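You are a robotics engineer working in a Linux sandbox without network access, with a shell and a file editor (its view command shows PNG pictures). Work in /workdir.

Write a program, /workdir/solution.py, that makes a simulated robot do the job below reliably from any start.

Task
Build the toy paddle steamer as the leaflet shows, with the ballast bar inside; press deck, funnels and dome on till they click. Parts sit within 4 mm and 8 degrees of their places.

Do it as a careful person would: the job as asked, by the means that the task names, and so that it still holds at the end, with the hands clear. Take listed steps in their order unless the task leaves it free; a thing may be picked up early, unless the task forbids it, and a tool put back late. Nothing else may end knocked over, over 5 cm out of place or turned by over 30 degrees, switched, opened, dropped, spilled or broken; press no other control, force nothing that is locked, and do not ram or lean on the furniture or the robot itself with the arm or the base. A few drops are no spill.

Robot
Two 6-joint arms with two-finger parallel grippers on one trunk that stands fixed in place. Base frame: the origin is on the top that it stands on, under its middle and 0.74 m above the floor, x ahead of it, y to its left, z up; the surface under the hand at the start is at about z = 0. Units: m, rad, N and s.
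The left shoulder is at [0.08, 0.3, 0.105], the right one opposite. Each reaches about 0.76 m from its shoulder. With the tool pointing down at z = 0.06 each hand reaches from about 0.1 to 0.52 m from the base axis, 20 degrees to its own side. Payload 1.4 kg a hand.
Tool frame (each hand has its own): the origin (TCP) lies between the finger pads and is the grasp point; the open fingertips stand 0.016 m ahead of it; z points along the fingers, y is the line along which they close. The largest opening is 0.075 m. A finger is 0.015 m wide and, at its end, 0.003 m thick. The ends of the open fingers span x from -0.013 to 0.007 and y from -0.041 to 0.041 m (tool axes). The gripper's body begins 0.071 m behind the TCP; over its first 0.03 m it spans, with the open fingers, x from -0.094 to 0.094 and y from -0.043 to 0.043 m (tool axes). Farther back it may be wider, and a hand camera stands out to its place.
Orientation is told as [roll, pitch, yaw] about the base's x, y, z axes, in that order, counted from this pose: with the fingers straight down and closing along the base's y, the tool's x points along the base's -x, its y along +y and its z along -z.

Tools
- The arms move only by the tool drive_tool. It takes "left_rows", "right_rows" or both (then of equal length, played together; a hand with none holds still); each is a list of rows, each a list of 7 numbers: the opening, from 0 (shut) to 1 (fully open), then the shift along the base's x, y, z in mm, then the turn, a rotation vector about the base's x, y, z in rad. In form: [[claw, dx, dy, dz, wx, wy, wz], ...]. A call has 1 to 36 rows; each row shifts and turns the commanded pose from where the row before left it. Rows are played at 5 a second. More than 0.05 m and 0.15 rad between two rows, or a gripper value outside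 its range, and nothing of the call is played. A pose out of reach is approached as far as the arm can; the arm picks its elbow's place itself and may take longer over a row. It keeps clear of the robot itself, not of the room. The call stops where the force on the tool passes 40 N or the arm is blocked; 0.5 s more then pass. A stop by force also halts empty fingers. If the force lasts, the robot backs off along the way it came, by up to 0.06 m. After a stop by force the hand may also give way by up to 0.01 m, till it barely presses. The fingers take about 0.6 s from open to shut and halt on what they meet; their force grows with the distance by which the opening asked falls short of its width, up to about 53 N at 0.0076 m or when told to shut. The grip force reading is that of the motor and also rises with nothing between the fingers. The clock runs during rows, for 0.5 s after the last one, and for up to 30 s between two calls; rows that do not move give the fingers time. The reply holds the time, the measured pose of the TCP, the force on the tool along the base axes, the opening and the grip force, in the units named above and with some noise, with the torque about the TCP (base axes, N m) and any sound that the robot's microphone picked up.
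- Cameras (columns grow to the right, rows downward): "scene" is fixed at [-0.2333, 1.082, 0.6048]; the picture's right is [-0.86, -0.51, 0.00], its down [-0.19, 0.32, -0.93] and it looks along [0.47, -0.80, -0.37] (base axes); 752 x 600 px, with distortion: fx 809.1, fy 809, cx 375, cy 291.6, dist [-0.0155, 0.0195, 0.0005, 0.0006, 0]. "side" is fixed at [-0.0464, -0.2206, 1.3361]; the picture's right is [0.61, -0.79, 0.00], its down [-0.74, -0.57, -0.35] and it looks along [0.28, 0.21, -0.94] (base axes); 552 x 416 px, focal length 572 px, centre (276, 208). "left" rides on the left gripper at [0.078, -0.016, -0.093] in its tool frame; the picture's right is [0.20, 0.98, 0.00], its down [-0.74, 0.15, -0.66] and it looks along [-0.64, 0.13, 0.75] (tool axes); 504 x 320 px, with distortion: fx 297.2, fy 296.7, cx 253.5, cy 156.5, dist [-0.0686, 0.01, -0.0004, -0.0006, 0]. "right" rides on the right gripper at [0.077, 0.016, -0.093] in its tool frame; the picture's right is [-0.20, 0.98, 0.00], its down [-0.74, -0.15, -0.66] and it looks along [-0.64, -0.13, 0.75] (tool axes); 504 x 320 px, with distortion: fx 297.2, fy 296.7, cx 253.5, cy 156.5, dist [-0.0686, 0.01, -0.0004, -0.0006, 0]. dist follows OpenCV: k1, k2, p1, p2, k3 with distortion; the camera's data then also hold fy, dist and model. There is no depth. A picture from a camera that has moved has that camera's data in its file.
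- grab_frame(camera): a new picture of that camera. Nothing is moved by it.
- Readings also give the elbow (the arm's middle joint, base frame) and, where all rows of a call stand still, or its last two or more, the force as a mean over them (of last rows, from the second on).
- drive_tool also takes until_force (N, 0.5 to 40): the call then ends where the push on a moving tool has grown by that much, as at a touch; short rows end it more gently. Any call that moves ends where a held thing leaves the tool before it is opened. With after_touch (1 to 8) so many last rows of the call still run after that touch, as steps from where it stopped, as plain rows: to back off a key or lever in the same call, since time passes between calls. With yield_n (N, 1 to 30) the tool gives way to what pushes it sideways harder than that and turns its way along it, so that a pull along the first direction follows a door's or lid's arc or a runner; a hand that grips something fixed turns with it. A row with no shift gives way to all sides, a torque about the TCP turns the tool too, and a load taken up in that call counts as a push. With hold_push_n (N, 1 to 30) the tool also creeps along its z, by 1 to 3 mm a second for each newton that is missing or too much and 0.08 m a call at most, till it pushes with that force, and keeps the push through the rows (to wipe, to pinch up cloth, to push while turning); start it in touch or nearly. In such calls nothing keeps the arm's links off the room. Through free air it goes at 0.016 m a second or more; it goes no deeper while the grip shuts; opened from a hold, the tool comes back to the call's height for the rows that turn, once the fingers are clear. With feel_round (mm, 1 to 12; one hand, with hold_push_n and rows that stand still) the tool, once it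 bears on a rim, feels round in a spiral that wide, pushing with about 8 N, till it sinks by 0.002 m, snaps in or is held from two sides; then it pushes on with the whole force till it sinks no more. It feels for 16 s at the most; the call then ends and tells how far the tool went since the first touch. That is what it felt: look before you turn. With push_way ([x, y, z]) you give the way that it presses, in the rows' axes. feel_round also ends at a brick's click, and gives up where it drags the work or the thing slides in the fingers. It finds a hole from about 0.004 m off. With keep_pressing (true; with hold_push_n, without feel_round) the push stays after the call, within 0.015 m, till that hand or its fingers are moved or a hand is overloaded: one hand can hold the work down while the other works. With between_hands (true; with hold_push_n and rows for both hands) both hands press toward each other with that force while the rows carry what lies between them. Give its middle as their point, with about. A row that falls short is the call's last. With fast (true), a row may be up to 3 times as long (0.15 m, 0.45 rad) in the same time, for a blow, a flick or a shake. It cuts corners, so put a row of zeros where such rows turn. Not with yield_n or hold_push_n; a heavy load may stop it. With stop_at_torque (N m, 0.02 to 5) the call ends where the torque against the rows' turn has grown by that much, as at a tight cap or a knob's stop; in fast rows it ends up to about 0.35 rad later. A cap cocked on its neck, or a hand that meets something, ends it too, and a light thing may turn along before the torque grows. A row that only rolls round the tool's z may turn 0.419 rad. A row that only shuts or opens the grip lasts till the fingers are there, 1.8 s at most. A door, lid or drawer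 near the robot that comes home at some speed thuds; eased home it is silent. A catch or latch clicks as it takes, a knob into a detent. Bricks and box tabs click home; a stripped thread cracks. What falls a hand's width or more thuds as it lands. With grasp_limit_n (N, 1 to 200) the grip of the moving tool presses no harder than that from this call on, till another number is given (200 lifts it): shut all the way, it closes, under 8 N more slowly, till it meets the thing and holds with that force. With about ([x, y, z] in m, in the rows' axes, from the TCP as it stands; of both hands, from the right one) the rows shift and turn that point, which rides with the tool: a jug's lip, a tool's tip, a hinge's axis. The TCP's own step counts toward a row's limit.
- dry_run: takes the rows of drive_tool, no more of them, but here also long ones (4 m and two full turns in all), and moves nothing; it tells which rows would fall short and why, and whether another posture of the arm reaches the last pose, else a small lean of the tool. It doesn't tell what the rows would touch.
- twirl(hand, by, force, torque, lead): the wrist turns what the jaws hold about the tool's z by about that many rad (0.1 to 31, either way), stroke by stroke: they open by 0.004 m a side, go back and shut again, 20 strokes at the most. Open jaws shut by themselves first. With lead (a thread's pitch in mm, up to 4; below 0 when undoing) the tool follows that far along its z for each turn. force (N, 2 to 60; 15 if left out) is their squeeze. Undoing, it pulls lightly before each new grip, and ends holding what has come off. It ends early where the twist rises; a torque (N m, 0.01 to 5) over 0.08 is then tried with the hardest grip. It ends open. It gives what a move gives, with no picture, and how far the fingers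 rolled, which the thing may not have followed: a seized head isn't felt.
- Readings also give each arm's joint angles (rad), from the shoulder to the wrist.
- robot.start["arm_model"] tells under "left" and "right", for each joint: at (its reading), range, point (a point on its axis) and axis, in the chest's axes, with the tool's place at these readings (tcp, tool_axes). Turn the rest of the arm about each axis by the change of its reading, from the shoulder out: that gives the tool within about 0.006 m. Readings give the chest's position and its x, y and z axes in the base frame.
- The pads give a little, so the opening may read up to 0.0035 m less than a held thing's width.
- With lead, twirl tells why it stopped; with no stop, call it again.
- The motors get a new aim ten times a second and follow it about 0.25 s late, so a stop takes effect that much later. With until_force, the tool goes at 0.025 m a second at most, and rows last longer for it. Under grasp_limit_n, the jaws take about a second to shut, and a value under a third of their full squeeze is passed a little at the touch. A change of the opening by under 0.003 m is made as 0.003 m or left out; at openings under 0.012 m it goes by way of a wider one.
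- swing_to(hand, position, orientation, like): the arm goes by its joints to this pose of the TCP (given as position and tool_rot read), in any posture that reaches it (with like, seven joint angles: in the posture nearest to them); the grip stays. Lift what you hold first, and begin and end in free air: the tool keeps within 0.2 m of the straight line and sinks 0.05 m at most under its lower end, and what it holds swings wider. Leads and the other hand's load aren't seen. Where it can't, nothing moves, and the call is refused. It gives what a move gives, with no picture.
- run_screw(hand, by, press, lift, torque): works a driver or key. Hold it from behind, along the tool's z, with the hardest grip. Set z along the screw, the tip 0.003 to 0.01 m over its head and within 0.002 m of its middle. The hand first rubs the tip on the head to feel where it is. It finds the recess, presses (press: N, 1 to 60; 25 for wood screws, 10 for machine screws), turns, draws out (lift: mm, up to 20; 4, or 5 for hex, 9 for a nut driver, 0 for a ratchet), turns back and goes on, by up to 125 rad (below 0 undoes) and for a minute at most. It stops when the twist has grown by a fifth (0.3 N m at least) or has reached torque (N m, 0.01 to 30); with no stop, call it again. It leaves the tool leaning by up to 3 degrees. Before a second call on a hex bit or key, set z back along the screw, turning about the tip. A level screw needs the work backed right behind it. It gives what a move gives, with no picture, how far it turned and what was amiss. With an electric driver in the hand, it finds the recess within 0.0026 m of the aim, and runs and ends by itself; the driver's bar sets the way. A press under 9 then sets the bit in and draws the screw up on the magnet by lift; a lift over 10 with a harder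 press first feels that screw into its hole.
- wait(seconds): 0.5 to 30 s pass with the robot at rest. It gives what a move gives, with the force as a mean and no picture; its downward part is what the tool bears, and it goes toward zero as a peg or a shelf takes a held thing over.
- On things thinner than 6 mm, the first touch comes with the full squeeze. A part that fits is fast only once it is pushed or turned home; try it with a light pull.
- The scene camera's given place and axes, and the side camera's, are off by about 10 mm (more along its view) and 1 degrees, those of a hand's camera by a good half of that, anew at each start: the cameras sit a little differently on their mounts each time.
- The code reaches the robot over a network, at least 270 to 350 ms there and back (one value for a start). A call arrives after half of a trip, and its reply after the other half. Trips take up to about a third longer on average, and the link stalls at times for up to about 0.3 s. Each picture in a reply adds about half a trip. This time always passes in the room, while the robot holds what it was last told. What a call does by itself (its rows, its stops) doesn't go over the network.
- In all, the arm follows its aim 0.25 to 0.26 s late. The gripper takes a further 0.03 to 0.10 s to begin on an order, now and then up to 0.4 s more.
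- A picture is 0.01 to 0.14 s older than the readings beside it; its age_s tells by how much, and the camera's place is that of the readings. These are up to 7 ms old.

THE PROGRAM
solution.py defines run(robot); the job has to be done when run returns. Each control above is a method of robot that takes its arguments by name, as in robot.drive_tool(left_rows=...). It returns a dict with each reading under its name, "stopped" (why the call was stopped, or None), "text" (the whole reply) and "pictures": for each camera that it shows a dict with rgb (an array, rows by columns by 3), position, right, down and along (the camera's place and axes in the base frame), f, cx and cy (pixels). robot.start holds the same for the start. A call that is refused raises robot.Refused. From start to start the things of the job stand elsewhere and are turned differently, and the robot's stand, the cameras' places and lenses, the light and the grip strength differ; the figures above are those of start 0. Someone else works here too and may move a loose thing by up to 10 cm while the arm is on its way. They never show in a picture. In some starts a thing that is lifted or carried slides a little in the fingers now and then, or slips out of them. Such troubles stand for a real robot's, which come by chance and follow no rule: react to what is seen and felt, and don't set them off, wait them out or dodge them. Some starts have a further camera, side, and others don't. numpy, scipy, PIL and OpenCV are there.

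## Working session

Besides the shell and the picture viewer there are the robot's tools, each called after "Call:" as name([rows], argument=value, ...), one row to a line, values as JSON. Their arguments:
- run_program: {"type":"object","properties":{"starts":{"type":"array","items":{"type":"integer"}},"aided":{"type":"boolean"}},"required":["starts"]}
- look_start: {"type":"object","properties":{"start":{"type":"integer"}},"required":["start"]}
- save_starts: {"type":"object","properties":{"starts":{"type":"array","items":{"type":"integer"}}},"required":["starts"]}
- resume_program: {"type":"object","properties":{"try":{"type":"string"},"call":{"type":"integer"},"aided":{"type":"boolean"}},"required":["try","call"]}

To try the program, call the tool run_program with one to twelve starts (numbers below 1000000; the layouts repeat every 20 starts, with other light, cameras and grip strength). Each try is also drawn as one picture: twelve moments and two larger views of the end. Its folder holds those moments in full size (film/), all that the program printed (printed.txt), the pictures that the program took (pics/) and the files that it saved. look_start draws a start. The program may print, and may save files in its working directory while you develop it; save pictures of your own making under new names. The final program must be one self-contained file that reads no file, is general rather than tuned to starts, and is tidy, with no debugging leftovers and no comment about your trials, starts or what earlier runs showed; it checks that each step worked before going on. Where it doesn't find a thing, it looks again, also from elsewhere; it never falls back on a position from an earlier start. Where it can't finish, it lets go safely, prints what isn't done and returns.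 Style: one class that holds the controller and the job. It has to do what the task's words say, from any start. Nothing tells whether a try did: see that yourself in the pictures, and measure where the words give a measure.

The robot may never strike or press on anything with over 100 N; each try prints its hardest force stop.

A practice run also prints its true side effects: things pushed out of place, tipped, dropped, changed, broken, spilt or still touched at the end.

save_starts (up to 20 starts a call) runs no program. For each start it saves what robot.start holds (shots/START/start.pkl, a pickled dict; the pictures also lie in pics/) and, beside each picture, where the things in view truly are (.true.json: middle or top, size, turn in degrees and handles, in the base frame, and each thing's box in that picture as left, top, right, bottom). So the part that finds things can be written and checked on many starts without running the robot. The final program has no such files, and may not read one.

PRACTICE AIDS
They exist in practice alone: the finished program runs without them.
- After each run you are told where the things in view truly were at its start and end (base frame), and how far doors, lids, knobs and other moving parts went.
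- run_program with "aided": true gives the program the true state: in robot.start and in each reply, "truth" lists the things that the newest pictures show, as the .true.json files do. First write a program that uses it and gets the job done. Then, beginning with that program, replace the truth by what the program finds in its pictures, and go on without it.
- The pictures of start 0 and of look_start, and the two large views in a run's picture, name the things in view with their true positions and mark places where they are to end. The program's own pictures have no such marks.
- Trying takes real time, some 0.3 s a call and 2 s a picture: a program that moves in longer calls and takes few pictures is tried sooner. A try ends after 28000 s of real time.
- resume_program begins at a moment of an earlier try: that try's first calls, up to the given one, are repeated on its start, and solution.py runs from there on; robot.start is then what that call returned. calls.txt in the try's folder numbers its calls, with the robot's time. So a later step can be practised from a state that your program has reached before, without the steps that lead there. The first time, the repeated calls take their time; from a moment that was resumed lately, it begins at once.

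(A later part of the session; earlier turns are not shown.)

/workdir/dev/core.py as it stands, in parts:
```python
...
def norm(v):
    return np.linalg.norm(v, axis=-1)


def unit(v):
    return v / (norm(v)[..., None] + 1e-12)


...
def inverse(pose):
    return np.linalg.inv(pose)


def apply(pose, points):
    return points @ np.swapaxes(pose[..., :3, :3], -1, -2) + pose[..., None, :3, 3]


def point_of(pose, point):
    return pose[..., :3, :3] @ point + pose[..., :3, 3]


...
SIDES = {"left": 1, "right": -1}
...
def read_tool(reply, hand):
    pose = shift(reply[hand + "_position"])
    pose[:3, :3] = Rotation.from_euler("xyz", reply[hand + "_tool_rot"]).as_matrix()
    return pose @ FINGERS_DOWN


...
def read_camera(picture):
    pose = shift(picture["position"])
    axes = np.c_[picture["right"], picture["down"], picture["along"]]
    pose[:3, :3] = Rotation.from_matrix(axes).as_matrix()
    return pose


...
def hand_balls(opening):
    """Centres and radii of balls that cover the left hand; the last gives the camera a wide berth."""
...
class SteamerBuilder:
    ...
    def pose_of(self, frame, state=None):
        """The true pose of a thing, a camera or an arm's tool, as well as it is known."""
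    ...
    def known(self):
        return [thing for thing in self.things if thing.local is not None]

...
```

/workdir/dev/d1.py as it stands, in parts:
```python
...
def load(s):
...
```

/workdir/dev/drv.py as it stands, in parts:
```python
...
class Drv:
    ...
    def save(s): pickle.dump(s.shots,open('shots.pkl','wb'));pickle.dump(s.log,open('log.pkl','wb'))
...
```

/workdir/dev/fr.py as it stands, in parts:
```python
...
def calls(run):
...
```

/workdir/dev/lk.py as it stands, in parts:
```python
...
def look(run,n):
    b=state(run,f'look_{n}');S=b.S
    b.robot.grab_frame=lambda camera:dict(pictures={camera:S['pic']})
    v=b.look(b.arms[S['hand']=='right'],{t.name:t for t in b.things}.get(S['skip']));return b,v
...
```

```bash
cd /workdir/dev; S=.62 python lk.py 023_start65 572 572r 611 768; sed -n 110,200p ../src/e_filter.py; grep -h "mast:.*inhand" ../runs/023*/log.txt | sed -E 's/.* (!?mast:[0-9./]+).*/\1/' | tr '\n' ' '
```

```text
572 hull:0.88/4/124 deck:0.80/5/48 barrel:0.78/6/50 !mast:0.39/1/80
572r hull:0.88/4/124 deck:0.80/5/48 barrel:0.78/6/50 !mast:0.39/1/80
611 mast:0.62/2/79
768 hull:0.44/0/14 barrel:0.85/1/17 roof:0.72/0/21 wheelh:0.66/1/144 !dome:0.31/0/72 mast:0.63/0/108
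        return inverse(self.pose_of(one, state)) @ self.pose_of(other, state)

    def between(self, one, other):
        """The pose of one frame in another, and how it changes with the filter's state."""
        count = len(self.state)
        states = self.state + 1e-5 * np.eye(count + 1, count, -1)
        poses = self.relative(one, other, states)
        return poses[0], vector_of(inverse(poses[0]) @ poses[1:]).T / 1e-5

    def put(self, thing, parent, pose, deviations, axes=None):
        """Starts afresh with a thing: it is at about this pose, and goes with that parent."""
        thing.parent, thing.local = parent, inverse(self.pose_of(parent)) @ pose
        self.state[thing.slot] = self.covariance[thing.slot] = self.covariance[:, thing.slot] = 0
        self.unsettle(thing, deviations, axes)

    def unsettle(self, thing, deviations, axes=None):
        """Allows for a thing having moved by about so much."""
        self.covariance[thing.slot, thing.slot] += leeway(thing, self.pose_of(thing), deviations, axes)

    def settle(self, part):
        """Takes into account that a part in its seat lies level and at the seat's height."""
        up = np.outer(part.seat[2, :3], part.seat[2, :3])
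        seated = Record(information=block_diag(up / 0.0004**2, (np.eye(3) - up) / 0.005**2))
        shared = self.covariance[:, part.slot]
        self.covariance = self.covariance - learned(shared, shared[part.slot], seated)
        self.state -= self.covariance[:, part.slot] @ seated.information @ self.state[part.slot]

    def known(self):
        return [thing for thing in self.things if thing.local is not None]

    def solids(self, without=None):
        """The shapes and poses of all that is known to stand on the board or the table."""
        left_out = [self.board.name, *getattr(without, "members", [])]
        return ([(thing.shape, self.pose_of(thing)) for thing in self.known() if thing.name not in left_out]
                + [(shape, self.pose_of(self.board) @ pose) for shape, pose in self.fixtures])

    def scene(self, view, without=None):
        """The solids in a view with their poses in the camera's frame."""
        solids = [(shape, inverse(view.camera) @ pose) for shape, pose in self.solids(without)]
        return solids if without is view.arm.fingers else solids + [view.fingers]

    def track(self, view, thing, moved=None, axes=None):
        """Matches a thing in the newest view and learns from it; tells whether it is there.

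        Gives None if too little of it can be seen.  If it is not where it should be, it is
        looked for as far off as `moved` allows.
        """
        camera = view.arm.camera
        expected, slopes = self.between(camera, thing)
        others, noise = self.scene(view, thing), match_error(thing, expected)
        doubt = slopes @ self.covariance @ slopes.T + noise
        fit = match(view, thing.shape, expected, doubt, others)
        if fit is None:
            return None
        if moved is not None and merit(fit) < 0.7:
            wider = doubt + leeway(thing, self.pose_of(thing), moved, axes)
            other = match(view, thing.shape, expected, wider, others)
            if other and merit(other) > max(merit(fit) + 0.1, IN_SIGHT):
                self.unsettle(thing, moved, axes)
                fit = other
        thing.fit = fit
        if merit(fit) < STILL_THERE:
            return False
        before = self.state.copy()
        for _ in range(2):
            expected, slopes = self.between(camera, thing)
            shared = self.covariance @ slopes.T
            doubt = slopes @ shared + noise
            change = vector_of(inverse(expected) @ fit.pose) + slopes @ (self.state - before)
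            self.state = before + shared @ np.linalg.solve(doubt, change)
        self.covariance -= learned(shared, doubt, fit)
        view.camera = self.pose_of(camera)
        return True

    def new_view(self, arm, picture):
        """Makes a picture ready for matching; the joints' play has changed on the way here."""
        kept = 0.95 * np.exp(-norm(arm.q - arm.looked_from) / 0.6)
        arm.looked_from = arm.q
        self.state[arm.play] *= kept
        self.covariance[arm.play] *= kept
        self.covariance[:, arm.play] *= kept
        sway = backward(arm.side, shift(0.12 * self.state[arm.slot][:3]) @ forward(arm.side, arm.q)) - arm.q
        self.covariance[arm.play, arm.play] += (1 - kept**2) * (np.diag(JOINT_PLAY**2) + np.outer(sway, sway))
        arm.fingers.shape = finger_solid(round(arm.opening, 4))
        view = prepare(picture, arm.grey)
        view.arm, view.camera = arm, self.pose_of(arm.camera)
        view.error = VIEW_ERROR * max(view.camera[2, 3], 0.15) / 0.25
        view.fingers = arm.fingers.shape, inverse(view.camera) @ self.pose_of(arm)
        return view

mast:0.82/4/74 mast:0.84/0/76 mast:0.85/0/76 mast:0.82/0/78 mast:0.81/0/80 mast:0.84/1/85 mast:0.54/3/86 mast:0.54/3/86 mast:0.55/2/85 mast:0.58/3/85 mast:0.61/2/77 mast:0.58/3/85 mast:0.58/2/86 mast:0.64/2/76 mast:0.65/2/69 mast:0.81/0/77 mast:0.72/0/75 mast:0.72/0/74 mast:0.74/0/76 mast:0.75/0/76 mast:0.75/0/65 mast:0.71/0/60 !mast:0.39/1/80 !mast:0.36/1/77 mast:0.62/2/79 !mast:0.41/0/79 mast:0.47/1/74 !mast:0.37/1/75 mast:0.65/1/75 mast:0.80/4/113 mast:0.64/2/115 mast:0.69/0/112 mast:0.68/1/113 mast:0.70/0/110 mast:0.63/0/108 mast:0.63/1/86 mast:0.54/0/73 mast:0.48/0/72 mast:0.51/0/63 mast:0.48/0/59 mast:0.58/2/72 mast:0.58/2/67 mast:0.59/1/65 mast:0.58/1/69 mast:0.58/1/66 mast:0.58/1/65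 mast:0.58/1/63 mast:0.58/1/61 mast:0.68/3/73 mast:0.67/3/73 mast:0.68/3/72 mast:0.67/3/73 mast:0.67/3/69 mast:0.66/3/64 mast:0.53/0/78 mast:0.49/0/76 mast:0.49/0/78 mast:0.49/0/70 mast:0.49/0/65 mast:0.49/1/83 mast:0.46/0/81 mast:0.45/0/83 mast:0.48/0/73 mast:0.46/0/67 mast:0.56/0/78 mast:0.50/0/76 mast:0.52/0/75 mast:0.55/0/70 mast:0.55/0/63 mast:0.86/1/110 mast:0.73/1/71 mast:0.69/1/72 mast:0.72/0/71 mast:0.67/0/64 mast:0.67/0/57 mast:0.74/1/79 mast:0.72/1/75 mast:0.74/1/75 mast:0.72/1/79 mast:0.69/0/67 mast:0.68/0/64 
```

View /workdir/v/a.png

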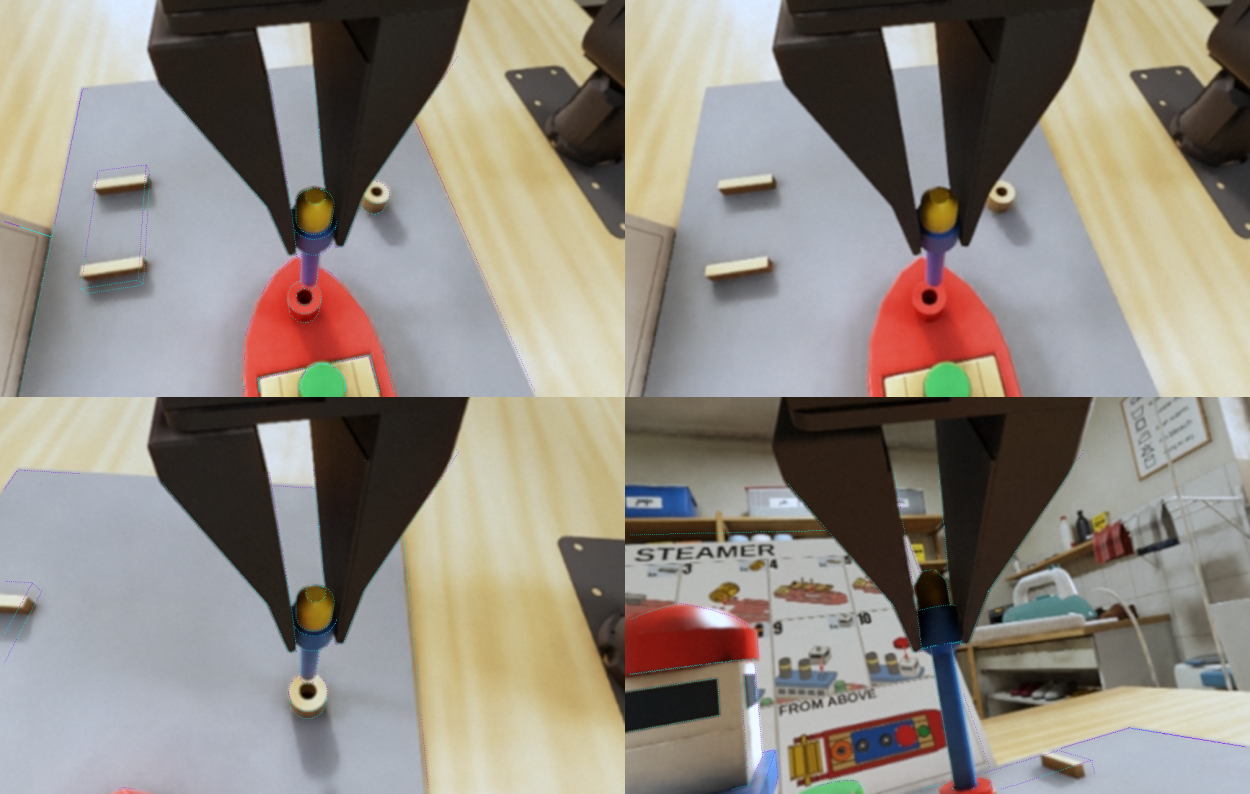

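```bash
cd /workdir; sed -n 1,12p src/b_parts.py; grep -n "^def " src/d_vision.py; sed -n '/^def colour_cast/,/^def project/p' src/d_vision.py
```

```text
# ---------------------------------------------------------------------------------------------
# Solid models: unions of convex pieces, measured in mm
# ---------------------------------------------------------------------------------------------

# A piece that is painted BULK takes up room and hides other things, but its edges are not used.
# STEEL is grey where it faces up; its sides mirror whatever is near.
(NOTHING, RED, YELLOW, BLUE, GREEN, ORANGE, WHITE, BLACK, WOOD, GREY, STEEL, HOLE, FINGER,
 BULK) = range(14)


def box(xs, ys, zs):
    """Corners of a box; a single number stands for the span from minus to plus that much."""
15:def paint_maps(rgb):
42:def edge_strength(across, along):
47:def colour_cast(picture):
57:def prepare(picture, grey):
78:def project(view, points):
82:def rays_of(view, pixels):
86:def inside(view, pixels, margin=3):
90:def cells_of(view, pixels):
97:def look_up(maps, layers, cells):
101:def cast(view, scene, rays):
124:def outline(view, shape, pose, others=(), step=3.0):
159:def pixels_and_normals(view, pose, points, tangents):
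165:def pixel_slopes(view, pose, line):
174:def support(view, line, pixels, normals, slack, free=None):
190:def rough_match(view, line, pose, covariance, doubt):
204:def edges_near(view, line, reach):
224:def fine_match(view, line, pose, offset, stiffness, width, tries):
254:def match(view, shape, pose, covariance, others):
277:def hole_shades(view, shape, pose, others):
293:def free_pixels(view, scene):
303:def sketch(view, shape, pose):
320:def resting(shape, rest):
326:def headings(thing, rest, count):
332:def seed_pixels(view, paint, size, free):
343:def guesses(view, thing, rests, free, allowed):
378:def gap(thing, one, other):
384:def merit(fit):
389:def learned(shared, doubt, fit):
395:def leeway(thing, pose, deviations, axes=None):
405:def match_error(thing, pose):
411:def is_steel(thing):
415:def is_round(thing):
def colour_cast(picture):
    """The colour of grey in a picture that shows much of the work board and the fingers."""
    pixels = picture["rgb"][::4, ::4].reshape(-1, 3) + 1.0
    warmth = np.log(pixels[:, 0] / pixels[:, 2])
    pale = (np.abs(warmth) < 0.6) & (pixels.min(axis=1) > 30) & (pixels.max(axis=1) < 250)
    low, high = np.percentile(warmth[pale], [15, 45])
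    grey = pixels[pale & (warmth >= low) & (warmth <= high)].mean(axis=0)
    return grey / grey.mean()


def prepare(picture, grey):
    """A picture without lens distortion and colour cast, with its slopes, edges and paints."""
    focal = np.array([picture["f"], picture.get("fy", picture["f"])])
    middle = np.array([picture["cx"], picture["cy"]])
    lens = np.vstack([np.c_[np.diag(focal), middle], [0, 0, 1]])
    size = picture["rgb"].shape[1::-1]
    bent = cv2.initUndistortRectifyMap(lens, np.array(picture.get("dist", [0] * 5), float), None,
                                       lens, size, cv2.CV_32FC1)
    rgb = cv2.remap(np.float32(picture["rgb"] / grey), *bent, cv2.INTER_CUBIC,
                    borderMode=cv2.BORDER_REPLICATE)
    rgb = cv2.GaussianBlur(rgb, (0, 0), 0.6)
    tones = rgb @ np.float32([[0.3, 0.59, 0.11], [0.35, -0.29, -0.06], [-0.12, -0.23, 0.35]]).T
    right, down = [cv2.Scharr(tones, -1, *order, scale=1 / 32) for order in ((1, 0), (0, 1))]
    products = np.stack([(a * b).sum(axis=2) for a, b in ((right, right), (right, down), (down, down))])
    angle = np.arange(DIRECTIONS, dtype=np.float32) * np.pi / DIRECTIONS
    across = np.tensordot(np.c_[np.cos(angle)**2, np.sin(2 * angle), np.sin(angle)**2], products, 1)
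    return Record(focal=focal, middle=middle, size=np.array(size), slopes=(right, down),
                  edges=np.float16(edge_strength(across, np.roll(across, DIRECTIONS // 2, axis=0))),
                  paints=np.float16(paint_maps(rgb)), light=np.float16(rgb.max(axis=2)), widened={})


def project(view, points):
```

```bash
cd /workdir; F='s/(hull|wheel|deck|lifebu|barrel|cabin|roof|wheelh|dome|mast|bar):[0-9./]+ //g'; echo 63; sed -n 372,383p runs/023_start63/log.txt | cut -c1-220; echo 73; sed -n 186,202p runs/023_start73/log.txt | cut -c1-220; sed -n 428,437p runs/023_start73/log.txt | cut -c1-220; echo 78; sed -n 522,535p runs/023_start78/log.txt | sed -E "$F"| cut -c1-220
```

```text
63
   look left rear funnel #421 hull:0.73/3/505 wheel:0.61/4/88 deck:0.54/1/62 barrel:0.73/0/9 cabin:0.85/4/161 roof:0.79/1/140 funnel:0.94/1/116
   recognise rear funnel #421 0.77:54@356,31 0.78:53@356,30 0.77:52@356,31
  examine rear funnel #421x5 True [357.4   9.4  20. ] y1 t90 truth [356.   9.  20.] y-179 t90 est-true [ 1.4  0.4 -0. ]
 plan rear funnel #423x2 right cost 3.60 w22 tilt 42 stop None
 > pick_up rear funnel #423 t=897
   > fall_in_step right #424 t=903
  look right #426 hull:0.59/2/282 wheel:0.52/1/20 deck:0.60/2/47 cabin:0.69/8/125 roof:0.69/3/167 funnel:0.77/5/129 funnel:0.83/0/111
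  glide right #427 miss [-23.9   5.7  38.5  95.9 151.1 -29. ] F[ 0.3 -5.6 17. ] w36.4
  glide right #428 miss [-6.6 13.1 24.5 89.9 51.2 -8.9] F[ 4.4  0.5 12.8] w36.0
  look right #429 hull:0.61/1/405 !deck:0.38/3/42 cabin:0.56/23/189 !roof:0.38/15/79 funnel:0.63/10/150 funnel:0.80/5/128
   EXC line_up right 0.001 RuntimeError('something is in the way of the right hand')
> recover #437 t=935
73
  examine lifebuoy #191x5 True [ 320.7 -289.8    9.7] y3 t160 truth [ 321. -290.   11.] y172 t21 est-true [-0.3  0.2 -1.3]
 plan lifebuoy #192 right cost 3.15 w33 tilt 1 stop None
 > pick_up lifebuoy #192 t=460
  look right #194 lifebu:0.90/1/103 wheelh:0.94/3/132
  glide right #195 miss [ 0.4 -0.1  0.8  1.8 -1.8  2.9] F[ 0.6 -1.5 -2.2] w59.1
  glide right #196 miss [-0.1 -0.4  0.9  0.7 -0.5  1. ] F[ 0.1 -2.   2.1] w59.1
  look right #197 lifebu:0.93/3/113 wheelh:0.88/1/63
  line_up right 0.001 #198 miss [ 0.7  0.3  0.6 -2.   5.5  1.1]
  set_opening right 0 #199 F[-1.9 -0.9  2.3] w31.7 g46
  glide right #200 miss [ 1.1 -0.8 -1.  -1.7  0.4 -2. ] F[ 0.2  1.  -3.4] w31.7
 > carry right deck #200 t=482
 > enter right 0.019 #201 t=488
  look right #202 hull:0.75/6/329 wheel:0.66/0/80 deck:0.88/5/202 lifebu:0.80/3/96 | inhand [ 0.1 -0.  -0.7] [ 3.8 -9.   1.4] off [ 2.6  2.1 33. ] 11
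  line_up right #208x6 miss [  0.1  -0.4  -1.9 -22.6  22.2  -3. ]
  look right #209 hull:0.78/5/378 wheel:0.71/1/78 deck:0.87/1/221 lifebu:0.87/1/95 | inhand [-0.  -0.1 -0.4] [ 1.8 -6.2  0.7] off [ 0.2  1.1 24.6] 17
   EXC line_up right RuntimeError('something is in the way of the right hand')
> recover #214 t=510
   recognise front funnel #513 0.91:90@461,158 0.90:87@461,159
  examine front funnel #513x5 True [452.9 138.9  20. ] y-23 t90 truth [451. 139.  20.] y157 t90 est-true [ 1.9 -0.1 -0. ]
 plan front funnel #514 left cost 5.99 w22 tilt 10 stop None [2s]
 > pick_up front funnel #514 t=1111
  look left #516 hull:0.77/1/389 wheel:0.71/0/14 !deck:0.41/4/21 lifebu:0.82/1/48 cabin:0.52/0/37 roof:0.73/1/27 !funnel:0.06/0/15 funnel:0.91/1/130
  glide left #517 miss [-0.3  1.9  1.1 -0.6  0.4 -0.2] F[-7.   6.5 -1.6] w43.9
  glide left #518 miss [ -2.3  -2.8  15.4 -13.5   0.3 -10.4] F[ 4.7 -5.  13.9] w43.9
  look left #519 hull:0.77/1/315 deck:0.62/1/17 lifebu:0.60/0/21 cabin:0.75/1/80 roof:0.76/1/36 funnel:0.94/1/145
   EXC line_up left 0.001 RuntimeError('something is in the way of the left hand')
> recover #527 t=1147
78
 plan wheelhouse #637 right cost 1.73 w32 tilt 0 stop None
 > pick_up wheelhouse #637 t=1287
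  look right #639 mast:0.85/2/115
  glide right #640 miss [-0.5  0.6 -0.4 -2.8  3.1  4. ] F[-1.4  1.4 -4.1] w57.5
  glide right #641 miss [ 0.5  0.1  0.3  4.2  0.1 -5. ] F[0.6 0.4 3.9] w57.5
  look right #642 mast:0.86/2/176
  line_up right 0.001 #645x3 miss [ -0.4   0.3   0.5 -13.9  17.9   4. ]
  set_opening right 0 #646 F[1.6 0.1 1.5] w31.5 g52
  glide right #647 miss [-0.1 -1.5 -0.8  1.8 -0.6 -4. ] F[-1.1  0.4 -4. ] w31.5
 > carry right roof #647 t=1314
 > enter right 0.0115 #649 t=1324
  look right #650 funnel:0.82/1/24 funnel:0.85/1/20 | inhand [ 0.6 -0.1  0.2] [-12.9  -3.8  -0.5] off [-7.1  9.9 49.3] 117
   EXC line_up right RuntimeError('something is in the way of the right hand')
> recover #658 t=1344
```

```bash
cd /workdir; sed -n 15,40p src/d_vision.py; cd dev; cat > cl.py <<'E'
"""cl.py run lo hi : calls with joints"""
import pickle,numpy as np,sys
np.set_printoptions(precision=3,suppress=True,linewidth=200)
C=pickle.load(open(f'../runs/{sys.argv[1]}/calls.pkl','rb'))
for n,name,kw,r in C:
    if int(sys.argv[2])<=n<=int(sys.argv[3]) and 'left_position' in r:
        h='left' if 'left_rows' in kw or kw.get('hand')=='left' else 'right';R=np.array(kw.get(h+'_rows',[[0]*7]))
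        print(n,name[:5],h[0],len(R),R[:,1:4].sum(axis=0).round(1),(np.array(r[h+'_position'])*1000).round(1),np.delete(r[h+'_joint angles'],2),r[h+'_force'],r[h+'_moment'],r[h+'_width'])
E
python cl.py 023_start63 423 432; python cl.py 023_start73 208 214; python cl.py 023_start73 515 522;python cl.py 023_start78 648 658; S=.6 python lk.py 023_start63 426 429 023_start73 519 023_start78 650
```

```text
def paint_maps(rgb):
    """For each paint, how well every pixel agrees with it, from 0.1 to 1."""
    exposure = -np.log(1 - np.clip(rgb, 1, 255) / 270)
    hue, colour, value = cv2.split(cv2.cvtColor(exposure, cv2.COLOR_RGB2HSV))
    light = value / np.median(value)
    colour = colour * value / (value + 0.03)
    glare = 0.5 * ramp(value, 1.8, 2.4)

    def tint(middle, width, pale, strong):
        off = np.abs((hue - middle + 180) % 360 - 180)
        return np.maximum(ramp(off, width + 8, width) * ramp(colour, pale, strong), glare)

    maps = np.ones((BULK + 1, *value.shape), np.float32)
    maps[RED] = tint(0, 8, 0.2, 0.45)
    maps[ORANGE] = tint(19, 7, 0.4, 0.65)
    maps[YELLOW] = tint(42, 10, 0.45, 0.7)
    maps[GREEN] = tint(120, 35, 0.15, 0.35)
    maps[BLUE] = tint(230, 23, 0.22, 0.45)
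    maps[WOOD] = tint(36, 9, 0.15, 0.35)
    maps[GREY] = ramp(colour, 0.55, 0.25)
    maps[WHITE] = maps[GREY] * ramp(light, 0.2, 0.45)
    maps[BLACK] = ramp(light, 0.9, 0.5)
    maps[HOLE] = ramp(light, 1.1, 0.7)
    maps[NOTHING] = 1 - 0.7 * (maps[[RED, GREEN, BLUE]].max(axis=0) - glare)
    return 0.1 + 0.9 * maps

424 drive r 22 [  89.   417.7 -220.7] [356.1 -25.4  84.6] [ 0.508  0.464  1.508  1.014  0.77  -0.871] [4.7, -5.1, 15.2] [0.03, 0.51, 0.25] 0.0751
425 swing r 1 [0 0 0] [356.1 -25.3  84.2] [ 0.504  0.464  1.513  1.009  0.761 -0.871] [5.8, -4.1, 16.8] [0.07, 0.67, 0.31] 0.0751
427 drive r 9 [ 3.1 -3.  -4.8] [343.2 -24.5  88.8] [ 0.508  0.461  1.517  1.051  0.721 -0.867] [0.3, -5.6, 17.0] [0.04, 0.57, 0.05] 0.0364
428 drive r 24 [ -7.8  18.4 -21.2] [354.5   1.9  53.5] [ 0.569  0.501  1.583  0.82   0.784 -0.813] [4.4, 0.5, 12.8] [-0.01, 0.25, 0.09] 0.036
430 drive r 9 [ 1.4 -1.3  2.1] [355.6   0.7  53.4] [ 0.565  0.511  1.567  0.84   0.778 -0.831] [-6.4, -1.2, 7.4] [0.03, 0.1, -0.05] 0.036
431 drive r 8 [ 1.  -0.4 -2.4] [356.3   0.7  53.4] [ 0.564  0.52   1.553  0.857  0.775 -0.85 ] [-6.2, -2.2, 8.4] [-0.01, 0.21, -0.03] 0.036
432 drive r 8 [ 0.9 -0.5 -2.3] [356.6   0.8  53.2] [ 0.564  0.532  1.534  0.88   0.77  -0.869] [-6.1, -2.0, 9.2] [-0.01, 0.18, -0.06] 0.036
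208 drive r 5 [ -3.6  -2.4 -16.8] [331.2 168.2 103.6] [ 1.222  0.984  0.571  1.433  1.916 -1.941] [-1.3, -8.2, -1.4] [0.09, 0.08, 0.02] 0.0317
210 drive r 4 [ 2.7  1.1 11.8] [330.6 170.6 108.1] [ 1.225  0.981  0.562  1.429  1.918 -1.939] [-3.5, -10.0, -4.1] [0.1, -0.04, 0.03] 0.0317
211 drive r 5 [ 2.2  0.  -2.3] [331.  167.5  97.3] [ 1.225  0.979  0.611  1.408  1.929 -1.941] [-0.7, -2.5, -2.2] [0.0, 0.06, 0.01] 0.0317
212 drive r 5 [-4.4  3.8 21.2] [330.6 170.3 107.8] [ 1.225  0.965  0.593  1.41   1.92  -1.939] [2.4, 8.0, 0.3] [-0.14, -0.07, 0.02] 0.0317
213 drive r 4 [  1.4  -2.  -14.8] [330.2 169.9 110.3] [ 1.225  0.974  0.567  1.431  1.92  -1.941] [-2.4, -7.4, -4.0] [0.0, -0.07, 0.01] 0.0317
214 drive r 4 [-0.4 -0.4  2.5] [330.8 170.7 113.2] [ 1.225  0.974  0.559  1.433  1.92  -1.941] [-1.6, -6.5, -4.1] [0.12, 0.02, 0.05] 0.0317
515 drive l 34 [ -7.2   9.8 -24.1] [447.2 126.9  65.4] [ 0.593  0.644  1.251  1.267  1.752 -1.407] [-0.1, 0.3, 0.6] [-0.01, 0.13, -0.05] 0.0749
517 drive l 3 [ 7.4 -6.3  7.8] [448.6 125.4  65.7] [ 0.595  0.642  1.251  1.264  1.752 -1.426] [-7.0, 6.5, -1.6] [-0.04, 0.06, 0.05] 0.0439
518 drive l 12 [ -3.   15.5 -38.2] [449.5 127.7  49.9] [ 0.585  0.639  1.318  1.192  1.742 -1.44 ] [4.7, -5.0, 13.9] [-0.67, 1.12, 0.15] 0.0439
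520 drive l 7 [ 2.9 -1.9  0.6] [449.3 127.4  49.7] [ 0.585  0.641  1.318  1.192  1.742 -1.438] [-3.2, 2.8, 9.7] [-0.73, 0.83, -0.12] 0.0439
521 drive l 7 [ 0.8  0.3 -1.7] [449.  127.1  49.5] [ 0.588  0.641  1.318  1.192  1.744 -1.435] [-3.8, 3.2, 10.7] [-0.92, 0.98, -0.18] 0.0439
522 drive l 7 [ 0.8  0.2 -1.6] [449.  127.5  49.4] [ 0.586  0.644  1.311  1.197  1.745 -1.431] [-5.3, 3.7, 10.9] [-0.93, 0.98, -0.18] 0.0442
648 drive r 36 [ 96.8 202.  112.4] [338.6  17.6 188. ] [ 0.904  0.562  0.836  1.47   1.555 -0.606] [-5.6, -7.5, -8.4] [0.24, -0.24, -0.07] 0.0315
649 drive r 5 [ -4.8  -4.1 -29.3] [339.5  18.7 165.7] [ 0.904  0.609  0.852  1.47   1.555 -0.623] [0.4, -0.2, 1.2] [0.23, -0.25, 0.03] 0.0315
651 drive r 8 [ -2.2  -1.2 -31.5] [338.5  19.7 158.3] [ 0.915  0.616  0.871  1.457  1.573 -0.613] [5.5, 5.1, 16.4] [0.13, 0.35, 0.05] 0.0315
652 drive r 7 [-4.8  1.7 -3.8] [337.6  20.1 157.6] [ 0.916  0.606  0.888  1.445  1.571 -0.613] [2.9, 2.6, 16.0] [0.2, 0.2, 0.02] 0.0315
653 drive r 8 [5.1 1.1 3.6] [338.4  19.5 157.3] [ 0.913  0.623  0.864  1.466  1.569 -0.614] [-10.2, -15.0, 2.7] [1.03, -0.57, 0.15] 0.0315
654 drive r 7 [-8.4 -2.4 -8.2] [337.2  20.3 157.4] [ 0.916  0.613  0.88   1.452  1.569 -0.613] [4.8, 3.7, 19.2] [0.18, 0.32, 0.01] 0.0315
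655 drive r 8 [7.1 2.5 4.6] [338.   19.6 157.1] [ 0.915  0.623  0.862  1.466  1.569 -0.614] [-4.5, -6.4, 9.7] [0.65, -0.14, 0.06] 0.0315
656 drive r 7 [-9.7 -3.5 -7.2] [336.8  20.3 157.1] [ 0.916  0.613  0.881  1.452  1.567 -0.609] [4.1, 1.7, 18.1] [0.26, 0.21, 0.01] 0.0315
657 drive r 7 [8.7 4.  7.1] [338.1  19.7 156.8] [ 0.915  0.623  0.864  1.464  1.567 -0.611] [-10.9, -14.2, 4.4] [1.12, -0.56, 0.1] 0.0315
658 drive r 7 [-9.4 -4.  -8.3] [336.7  20.7 156.9] [ 0.916  0.613  0.883  1.45   1.566 -0.611] [3.2, 2.1, 18.4] [0.27, 0.21, -0.1] 0.0315
426 hull:0.59/2/282 wheel:0.52/1/20 deck:0.60/2/47 cabin:0.69/8/125 roof:0.69/3/167 funnel:0.77/5/129 funnel:0.83/0/111
429 hull:0.61/1/405 !deck:0.38/3/42 cabin:0.56/23/189 !roof:0.38/15/79 funnel:0.63/10/150 funnel:0.80/5/128
519 hull:0.77/1/315 deck:0.62/1/17 lifebu:0.60/0/21 cabin:0.75/1/80 roof:0.76/1/36 funnel:0.94/1/145
650 hull:0.94/1/139 roof:0.73/1/48 funnel:0.82/1/24 funnel:0.85/1/20 wheelh:0.80/2/166
```

View /workdir/v/a.png

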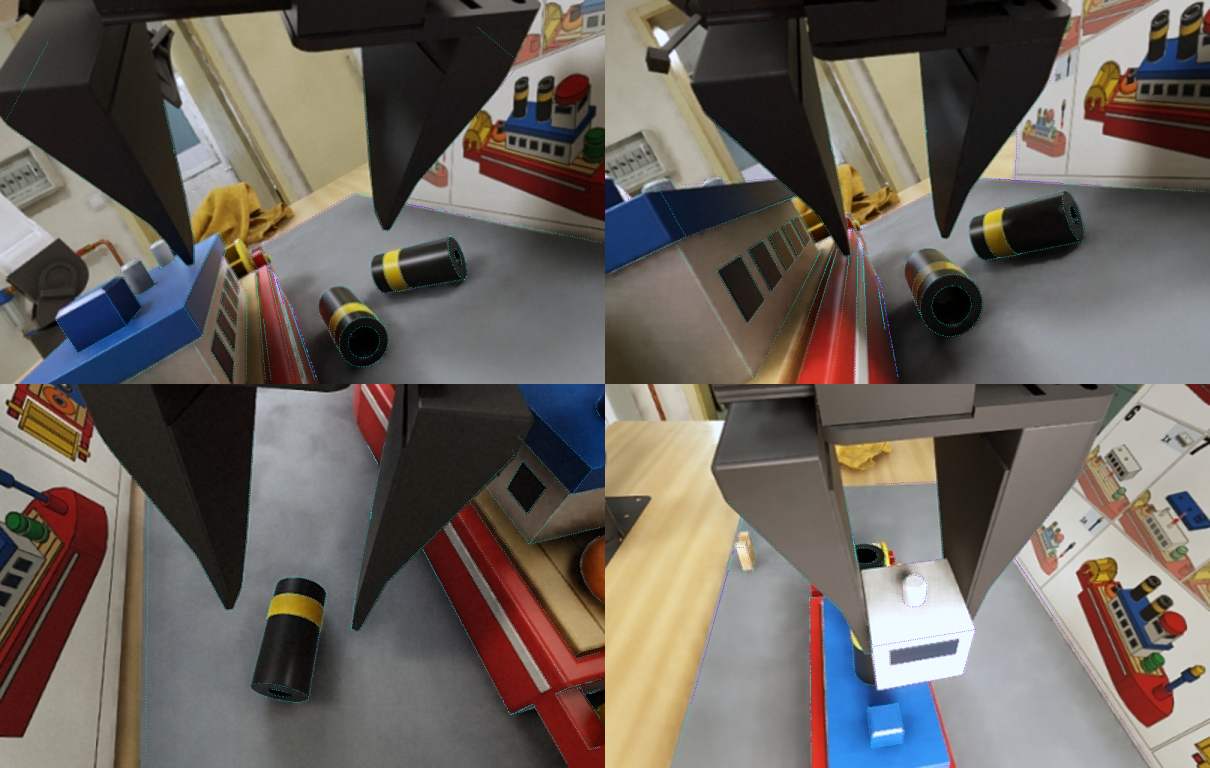

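```bash
cd /workdir/dev; cat > q8.py <<'E'
from lk import *
np.set_printoptions(precision=0,suppress=True,linewidth=170)
for run,n,s in (('023_start73',519,0),('023_start63',429,1),('023_start63',426,1)):
    b,v=look(run,n);a=b.arms[s];T=b.pose_of(a);c,r=hand_balls(round(a.opening,3));print(run,n,T[:3,3]*1000,(T[:3,:3].T*100).ravel())
    for t in b.known():
        P=apply(inverse(T)@b.pose_of(t),t.shape.points);d=norm(P[:,None]-c)-r;i,j=np.unravel_index(d.argmin(),d.shape)
        if d.min()<.03:print('  ',t.name,round(d.min()*1000,1),P[i]*1000,c[j]*1000)
    for sh,pose in b.fixtures:
        P=apply(inverse(T)@b.pose_of(b.board)@pose,sh.points);d=cKDTree(P).query(c)[0]-r
        if d.min()<.04:print('   fixture',round(d.min()*1000,1),c[d.argmin()]*1000)
E
OMP_NUM_THREADS=1 python q8.py; cd ..; sed -n 436,470p runs/023_start73/log.txt | grep -E "plan|EXC|pick_up|inspect|examine" | cut -c1-200; python - <<'E'
from PIL import Image
a=Image.open('/workdir/runs/023_start73/pics/000_scene.png');print(a.size)
import glob;print(sorted(glob.glob('/workdir/runs/023_start73/film/*')))
E
```

```text
023_start73 519 [449. 132.  49.] [ 40.  90.  16.  91. -40.   1.   7.  14. -99.]
   hull 27.1 [-53. -53.  -7.] [-38. -31. -30.]
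   deck 23.2 [-77. -73. -62.] [-60. -38. -62.]
   cabin 14.8 [-70. -57. -40.] [-60. -38. -62.]
   roof 7.5 [-70. -52. -47.] [-60. -38. -62.]
   rear funnel 29.2 [-42. -82. -63.] [-43. -38. -62.]
   front funnel 15.0 [-9. 10. 21.] [-7. 23. 12.]
   work board 25.2 [ -9. -23.  39.] [ -7. -23.  12.]
023_start63 429 [354.   0.  55.] [-19. -71. -68. -95.  -3.  30. -24.  71. -67.]
   hull 3.5 [ 8. 21. 15.] [ 5. 19. 12.]
   deck 7.7 [ 8. 27. 15.] [ 5. 19. 12.]
   cabin 11.8 [  8.  42. -21.] [ -1.  27. -30.]
   roof 6.8 [  2.  41. -26.] [ -1.  27. -30.]
   rear funnel 9.7 [ 13. -16.  18.] [  5. -19.  12.]
   front funnel 25.9 [ -7. -38.  32.] [ -7. -19.  12.]
   work board 24.2 [121. -18. -62.] [  78.    0. -100.]
023_start63 426 [355. -26.  86.] [-24. -71. -66. -94.  -1.  35. -25.  71. -66.]
   deck 16.0 [ 5. 55. 19.] [ 5. 39. 12.]
   cabin 10.3 [12. 34. 19.] [ 5. 39. 12.]
   roof 1.6 [ 7. 39. 14.] [ 5. 39. 12.]
   EXC line_up left 0.001 RuntimeError('something is in the way of the left hand')
  examine front funnel #545x4 True [451.9 139.3  20. ] y-23 t90 truth [452. 139.  20.] y157 t90 est-true [-0.1  0.3 -0. ]
 plan front funnel #546 left cost 6.50 w22 tilt 0 stop (array([425., 335.,  20.]), np.float64(0.0)) [3s]
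 > pick_up front funnel #546 t=1194
(752, 600)
['/workdir/runs/023_start73/film/00_0s.png', '/workdir/runs/023_start73/film/01_41s.png', '/workdir/runs/023_start73/film/02_97s.png', '/workdir/runs/023_start73/film/03_149s.png', '/workdir/runs/023_start73/film/04_280s.png', '/workdir/runs/023_start73/film/05_389s.png', '/workdir/runs/023_start73/film/06_614s.png', '/workdir/runs/023_start73/film/07_847s.png', '/workdir/runs/023_start73/film/08_1044s.png', '/workdir/runs/023_start73/film/09_1223s.png', '/workdir/runs/023_start73/film/10_1511s.png', '/workdir/runs/023_start73/film/11_1733s.png']
```

```bash
cd /workdir; python - <<'E'
from PIL import Image
import glob
fs=['runs/023_start73/film/01_41s.png','runs/023_start73/film/02_97s.png','runs/023_start73/film/03_149s.png']+sorted(glob.glob('runs/023_start65/film/*'))[1:4]
W=Image.new('RGB',(1500,800))
for i,f in enumerate(fs):
    im=Image.open(f);print(im.size);W.paste(im.resize((500,400)),(i%3*500,i//3*400))
W.save('v/a.png')
E
```

```text
(640, 400)
(640, 400)
(640, 400)
(640, 400)
(640, 400)
(640, 400)
```

View /workdir/v/a.png

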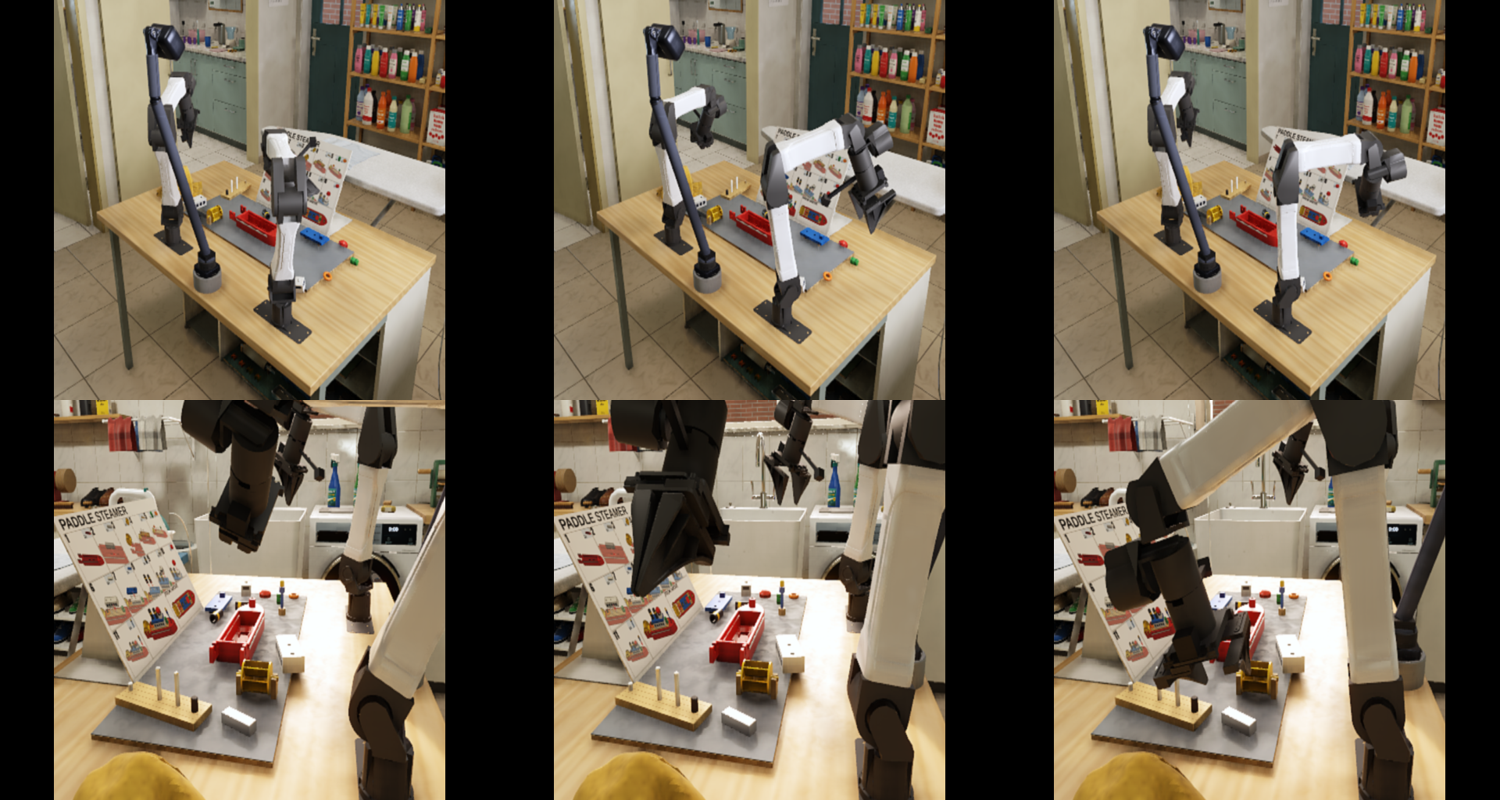

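```bash
cd /workdir/dev; cat > q9.py <<'E'
from core import *
import pickle,glob
from PIL import Image
best=[]
for f in glob.glob('../shots/*/start.pkl'):
    S=pickle.load(open(f,'rb'));p=S['pictures']['scene']
    for h in SIDES:
        T=read_tool(S,h);P=point_of(inverse(read_camera(p))@T,np.array([-.04,0,-.05]));uv=P[:2]/P[2]*p['f']+[p['cx'],p['cy']]
        if (uv>40).all() and (uv<np.array(p['rgb'].shape[1::-1])-40).all():best.append((p['f']/P[2],f,h,unit(point_of(inverse(T),np.array(p['position'])))))
best.sort(key=lambda x:-x[0]);ims=[]
for sc,f,h,d in best[:8]:
    print(round(sc),f,h,d.round(2))
    S=pickle.load(open(f,'rb'));p=S['pictures']['scene'];T=inverse(read_camera(p))@read_tool(S,h)
    pr=lambda P:P[...,:2]/P[...,2:]*p['f']+[p['cx'],p['cy']]
    c=pr(point_of(T,np.array([-.03,0,-.05])));k=380/(0.19*sc)
    im=cv2.warpAffine(p['rgb'],np.array([[k,0,190-k*c[0]],[0,k,190-k*c[1]]]),(380,380),flags=cv2.INTER_CUBIC);im=np.uint8(255*(im/255)**.55)
    C,r=hand_balls(0.075)
    for u,rr in zip((pr(apply(T,C))-c)*k+190,r):
        if .007<rr<.03:cv2.circle(im,tuple(u.astype(int)),int(rr*sc*k),(0,255,0),1)
    ims.append(im)
Image.fromarray(np.vstack([np.hstack(ims[:4]),np.hstack(ims[4:])])).save('../v/a.png')
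E
python q9.py; sed -n 106,120p ../src/b_parts.py
```

```text
1207 ../shots/6/start.pkl left [ 0.48  0.79 -0.38]
1113 ../shots/14/start.pkl right [ 0.59 -0.66 -0.46]
1055 ../shots/9/start.pkl left [ 0.53  0.68 -0.5 ]
853 ../shots/13/start.pkl right [-0.52 -0.63 -0.58]
837 ../shots/5/start.pkl right [ 0.81 -0.44 -0.38]
821 ../shots/4/start.pkl right [ 0.47 -0.78 -0.42]
817 ../shots/10/start.pkl right [ 0.53 -0.79 -0.31]
728 ../shots/0/start.pkl left [ 0.56  0.7  -0.45]
@lru_cache(maxsize=8)
def finger_solid(opening):
    """Both fingers as the hand camera sees them, in the tool frame."""
    levels = np.array([
        [(5.9, -0.2, 13.7), (5.9, 2.6, 13.7), (-6.8, -0.4, 12.4), (-6.8, 2.6, 12.4)],
        [(5.9, 0.6, -12.7), (5.9, 7.2, -12.7), (-29.4, 0.9, -12.7), (-29.4, 5.8, -12.7)],
        [(5.9, 2.6, -45.9), (5.9, 21.1, -45.9), (-59.4, 2.7, -45.9), (-59.4, 15, -45.9)],
        [(5.9, 3.2, -55.2), (5.9, 24.8, -55.2), (-67.9, 3.2, -55.2), (-67.9, 24.8, -55.2)],
    ]) + [0, opening / 2 / MM, 0]
    return solid((BULK, box((-94, 5), 46, (-100, -55))),
                 *[(FINGER, np.vstack(span) * [1, side, 1])
                   for side in (1, -1) for span in (levels[:2], levels[1:])])
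```

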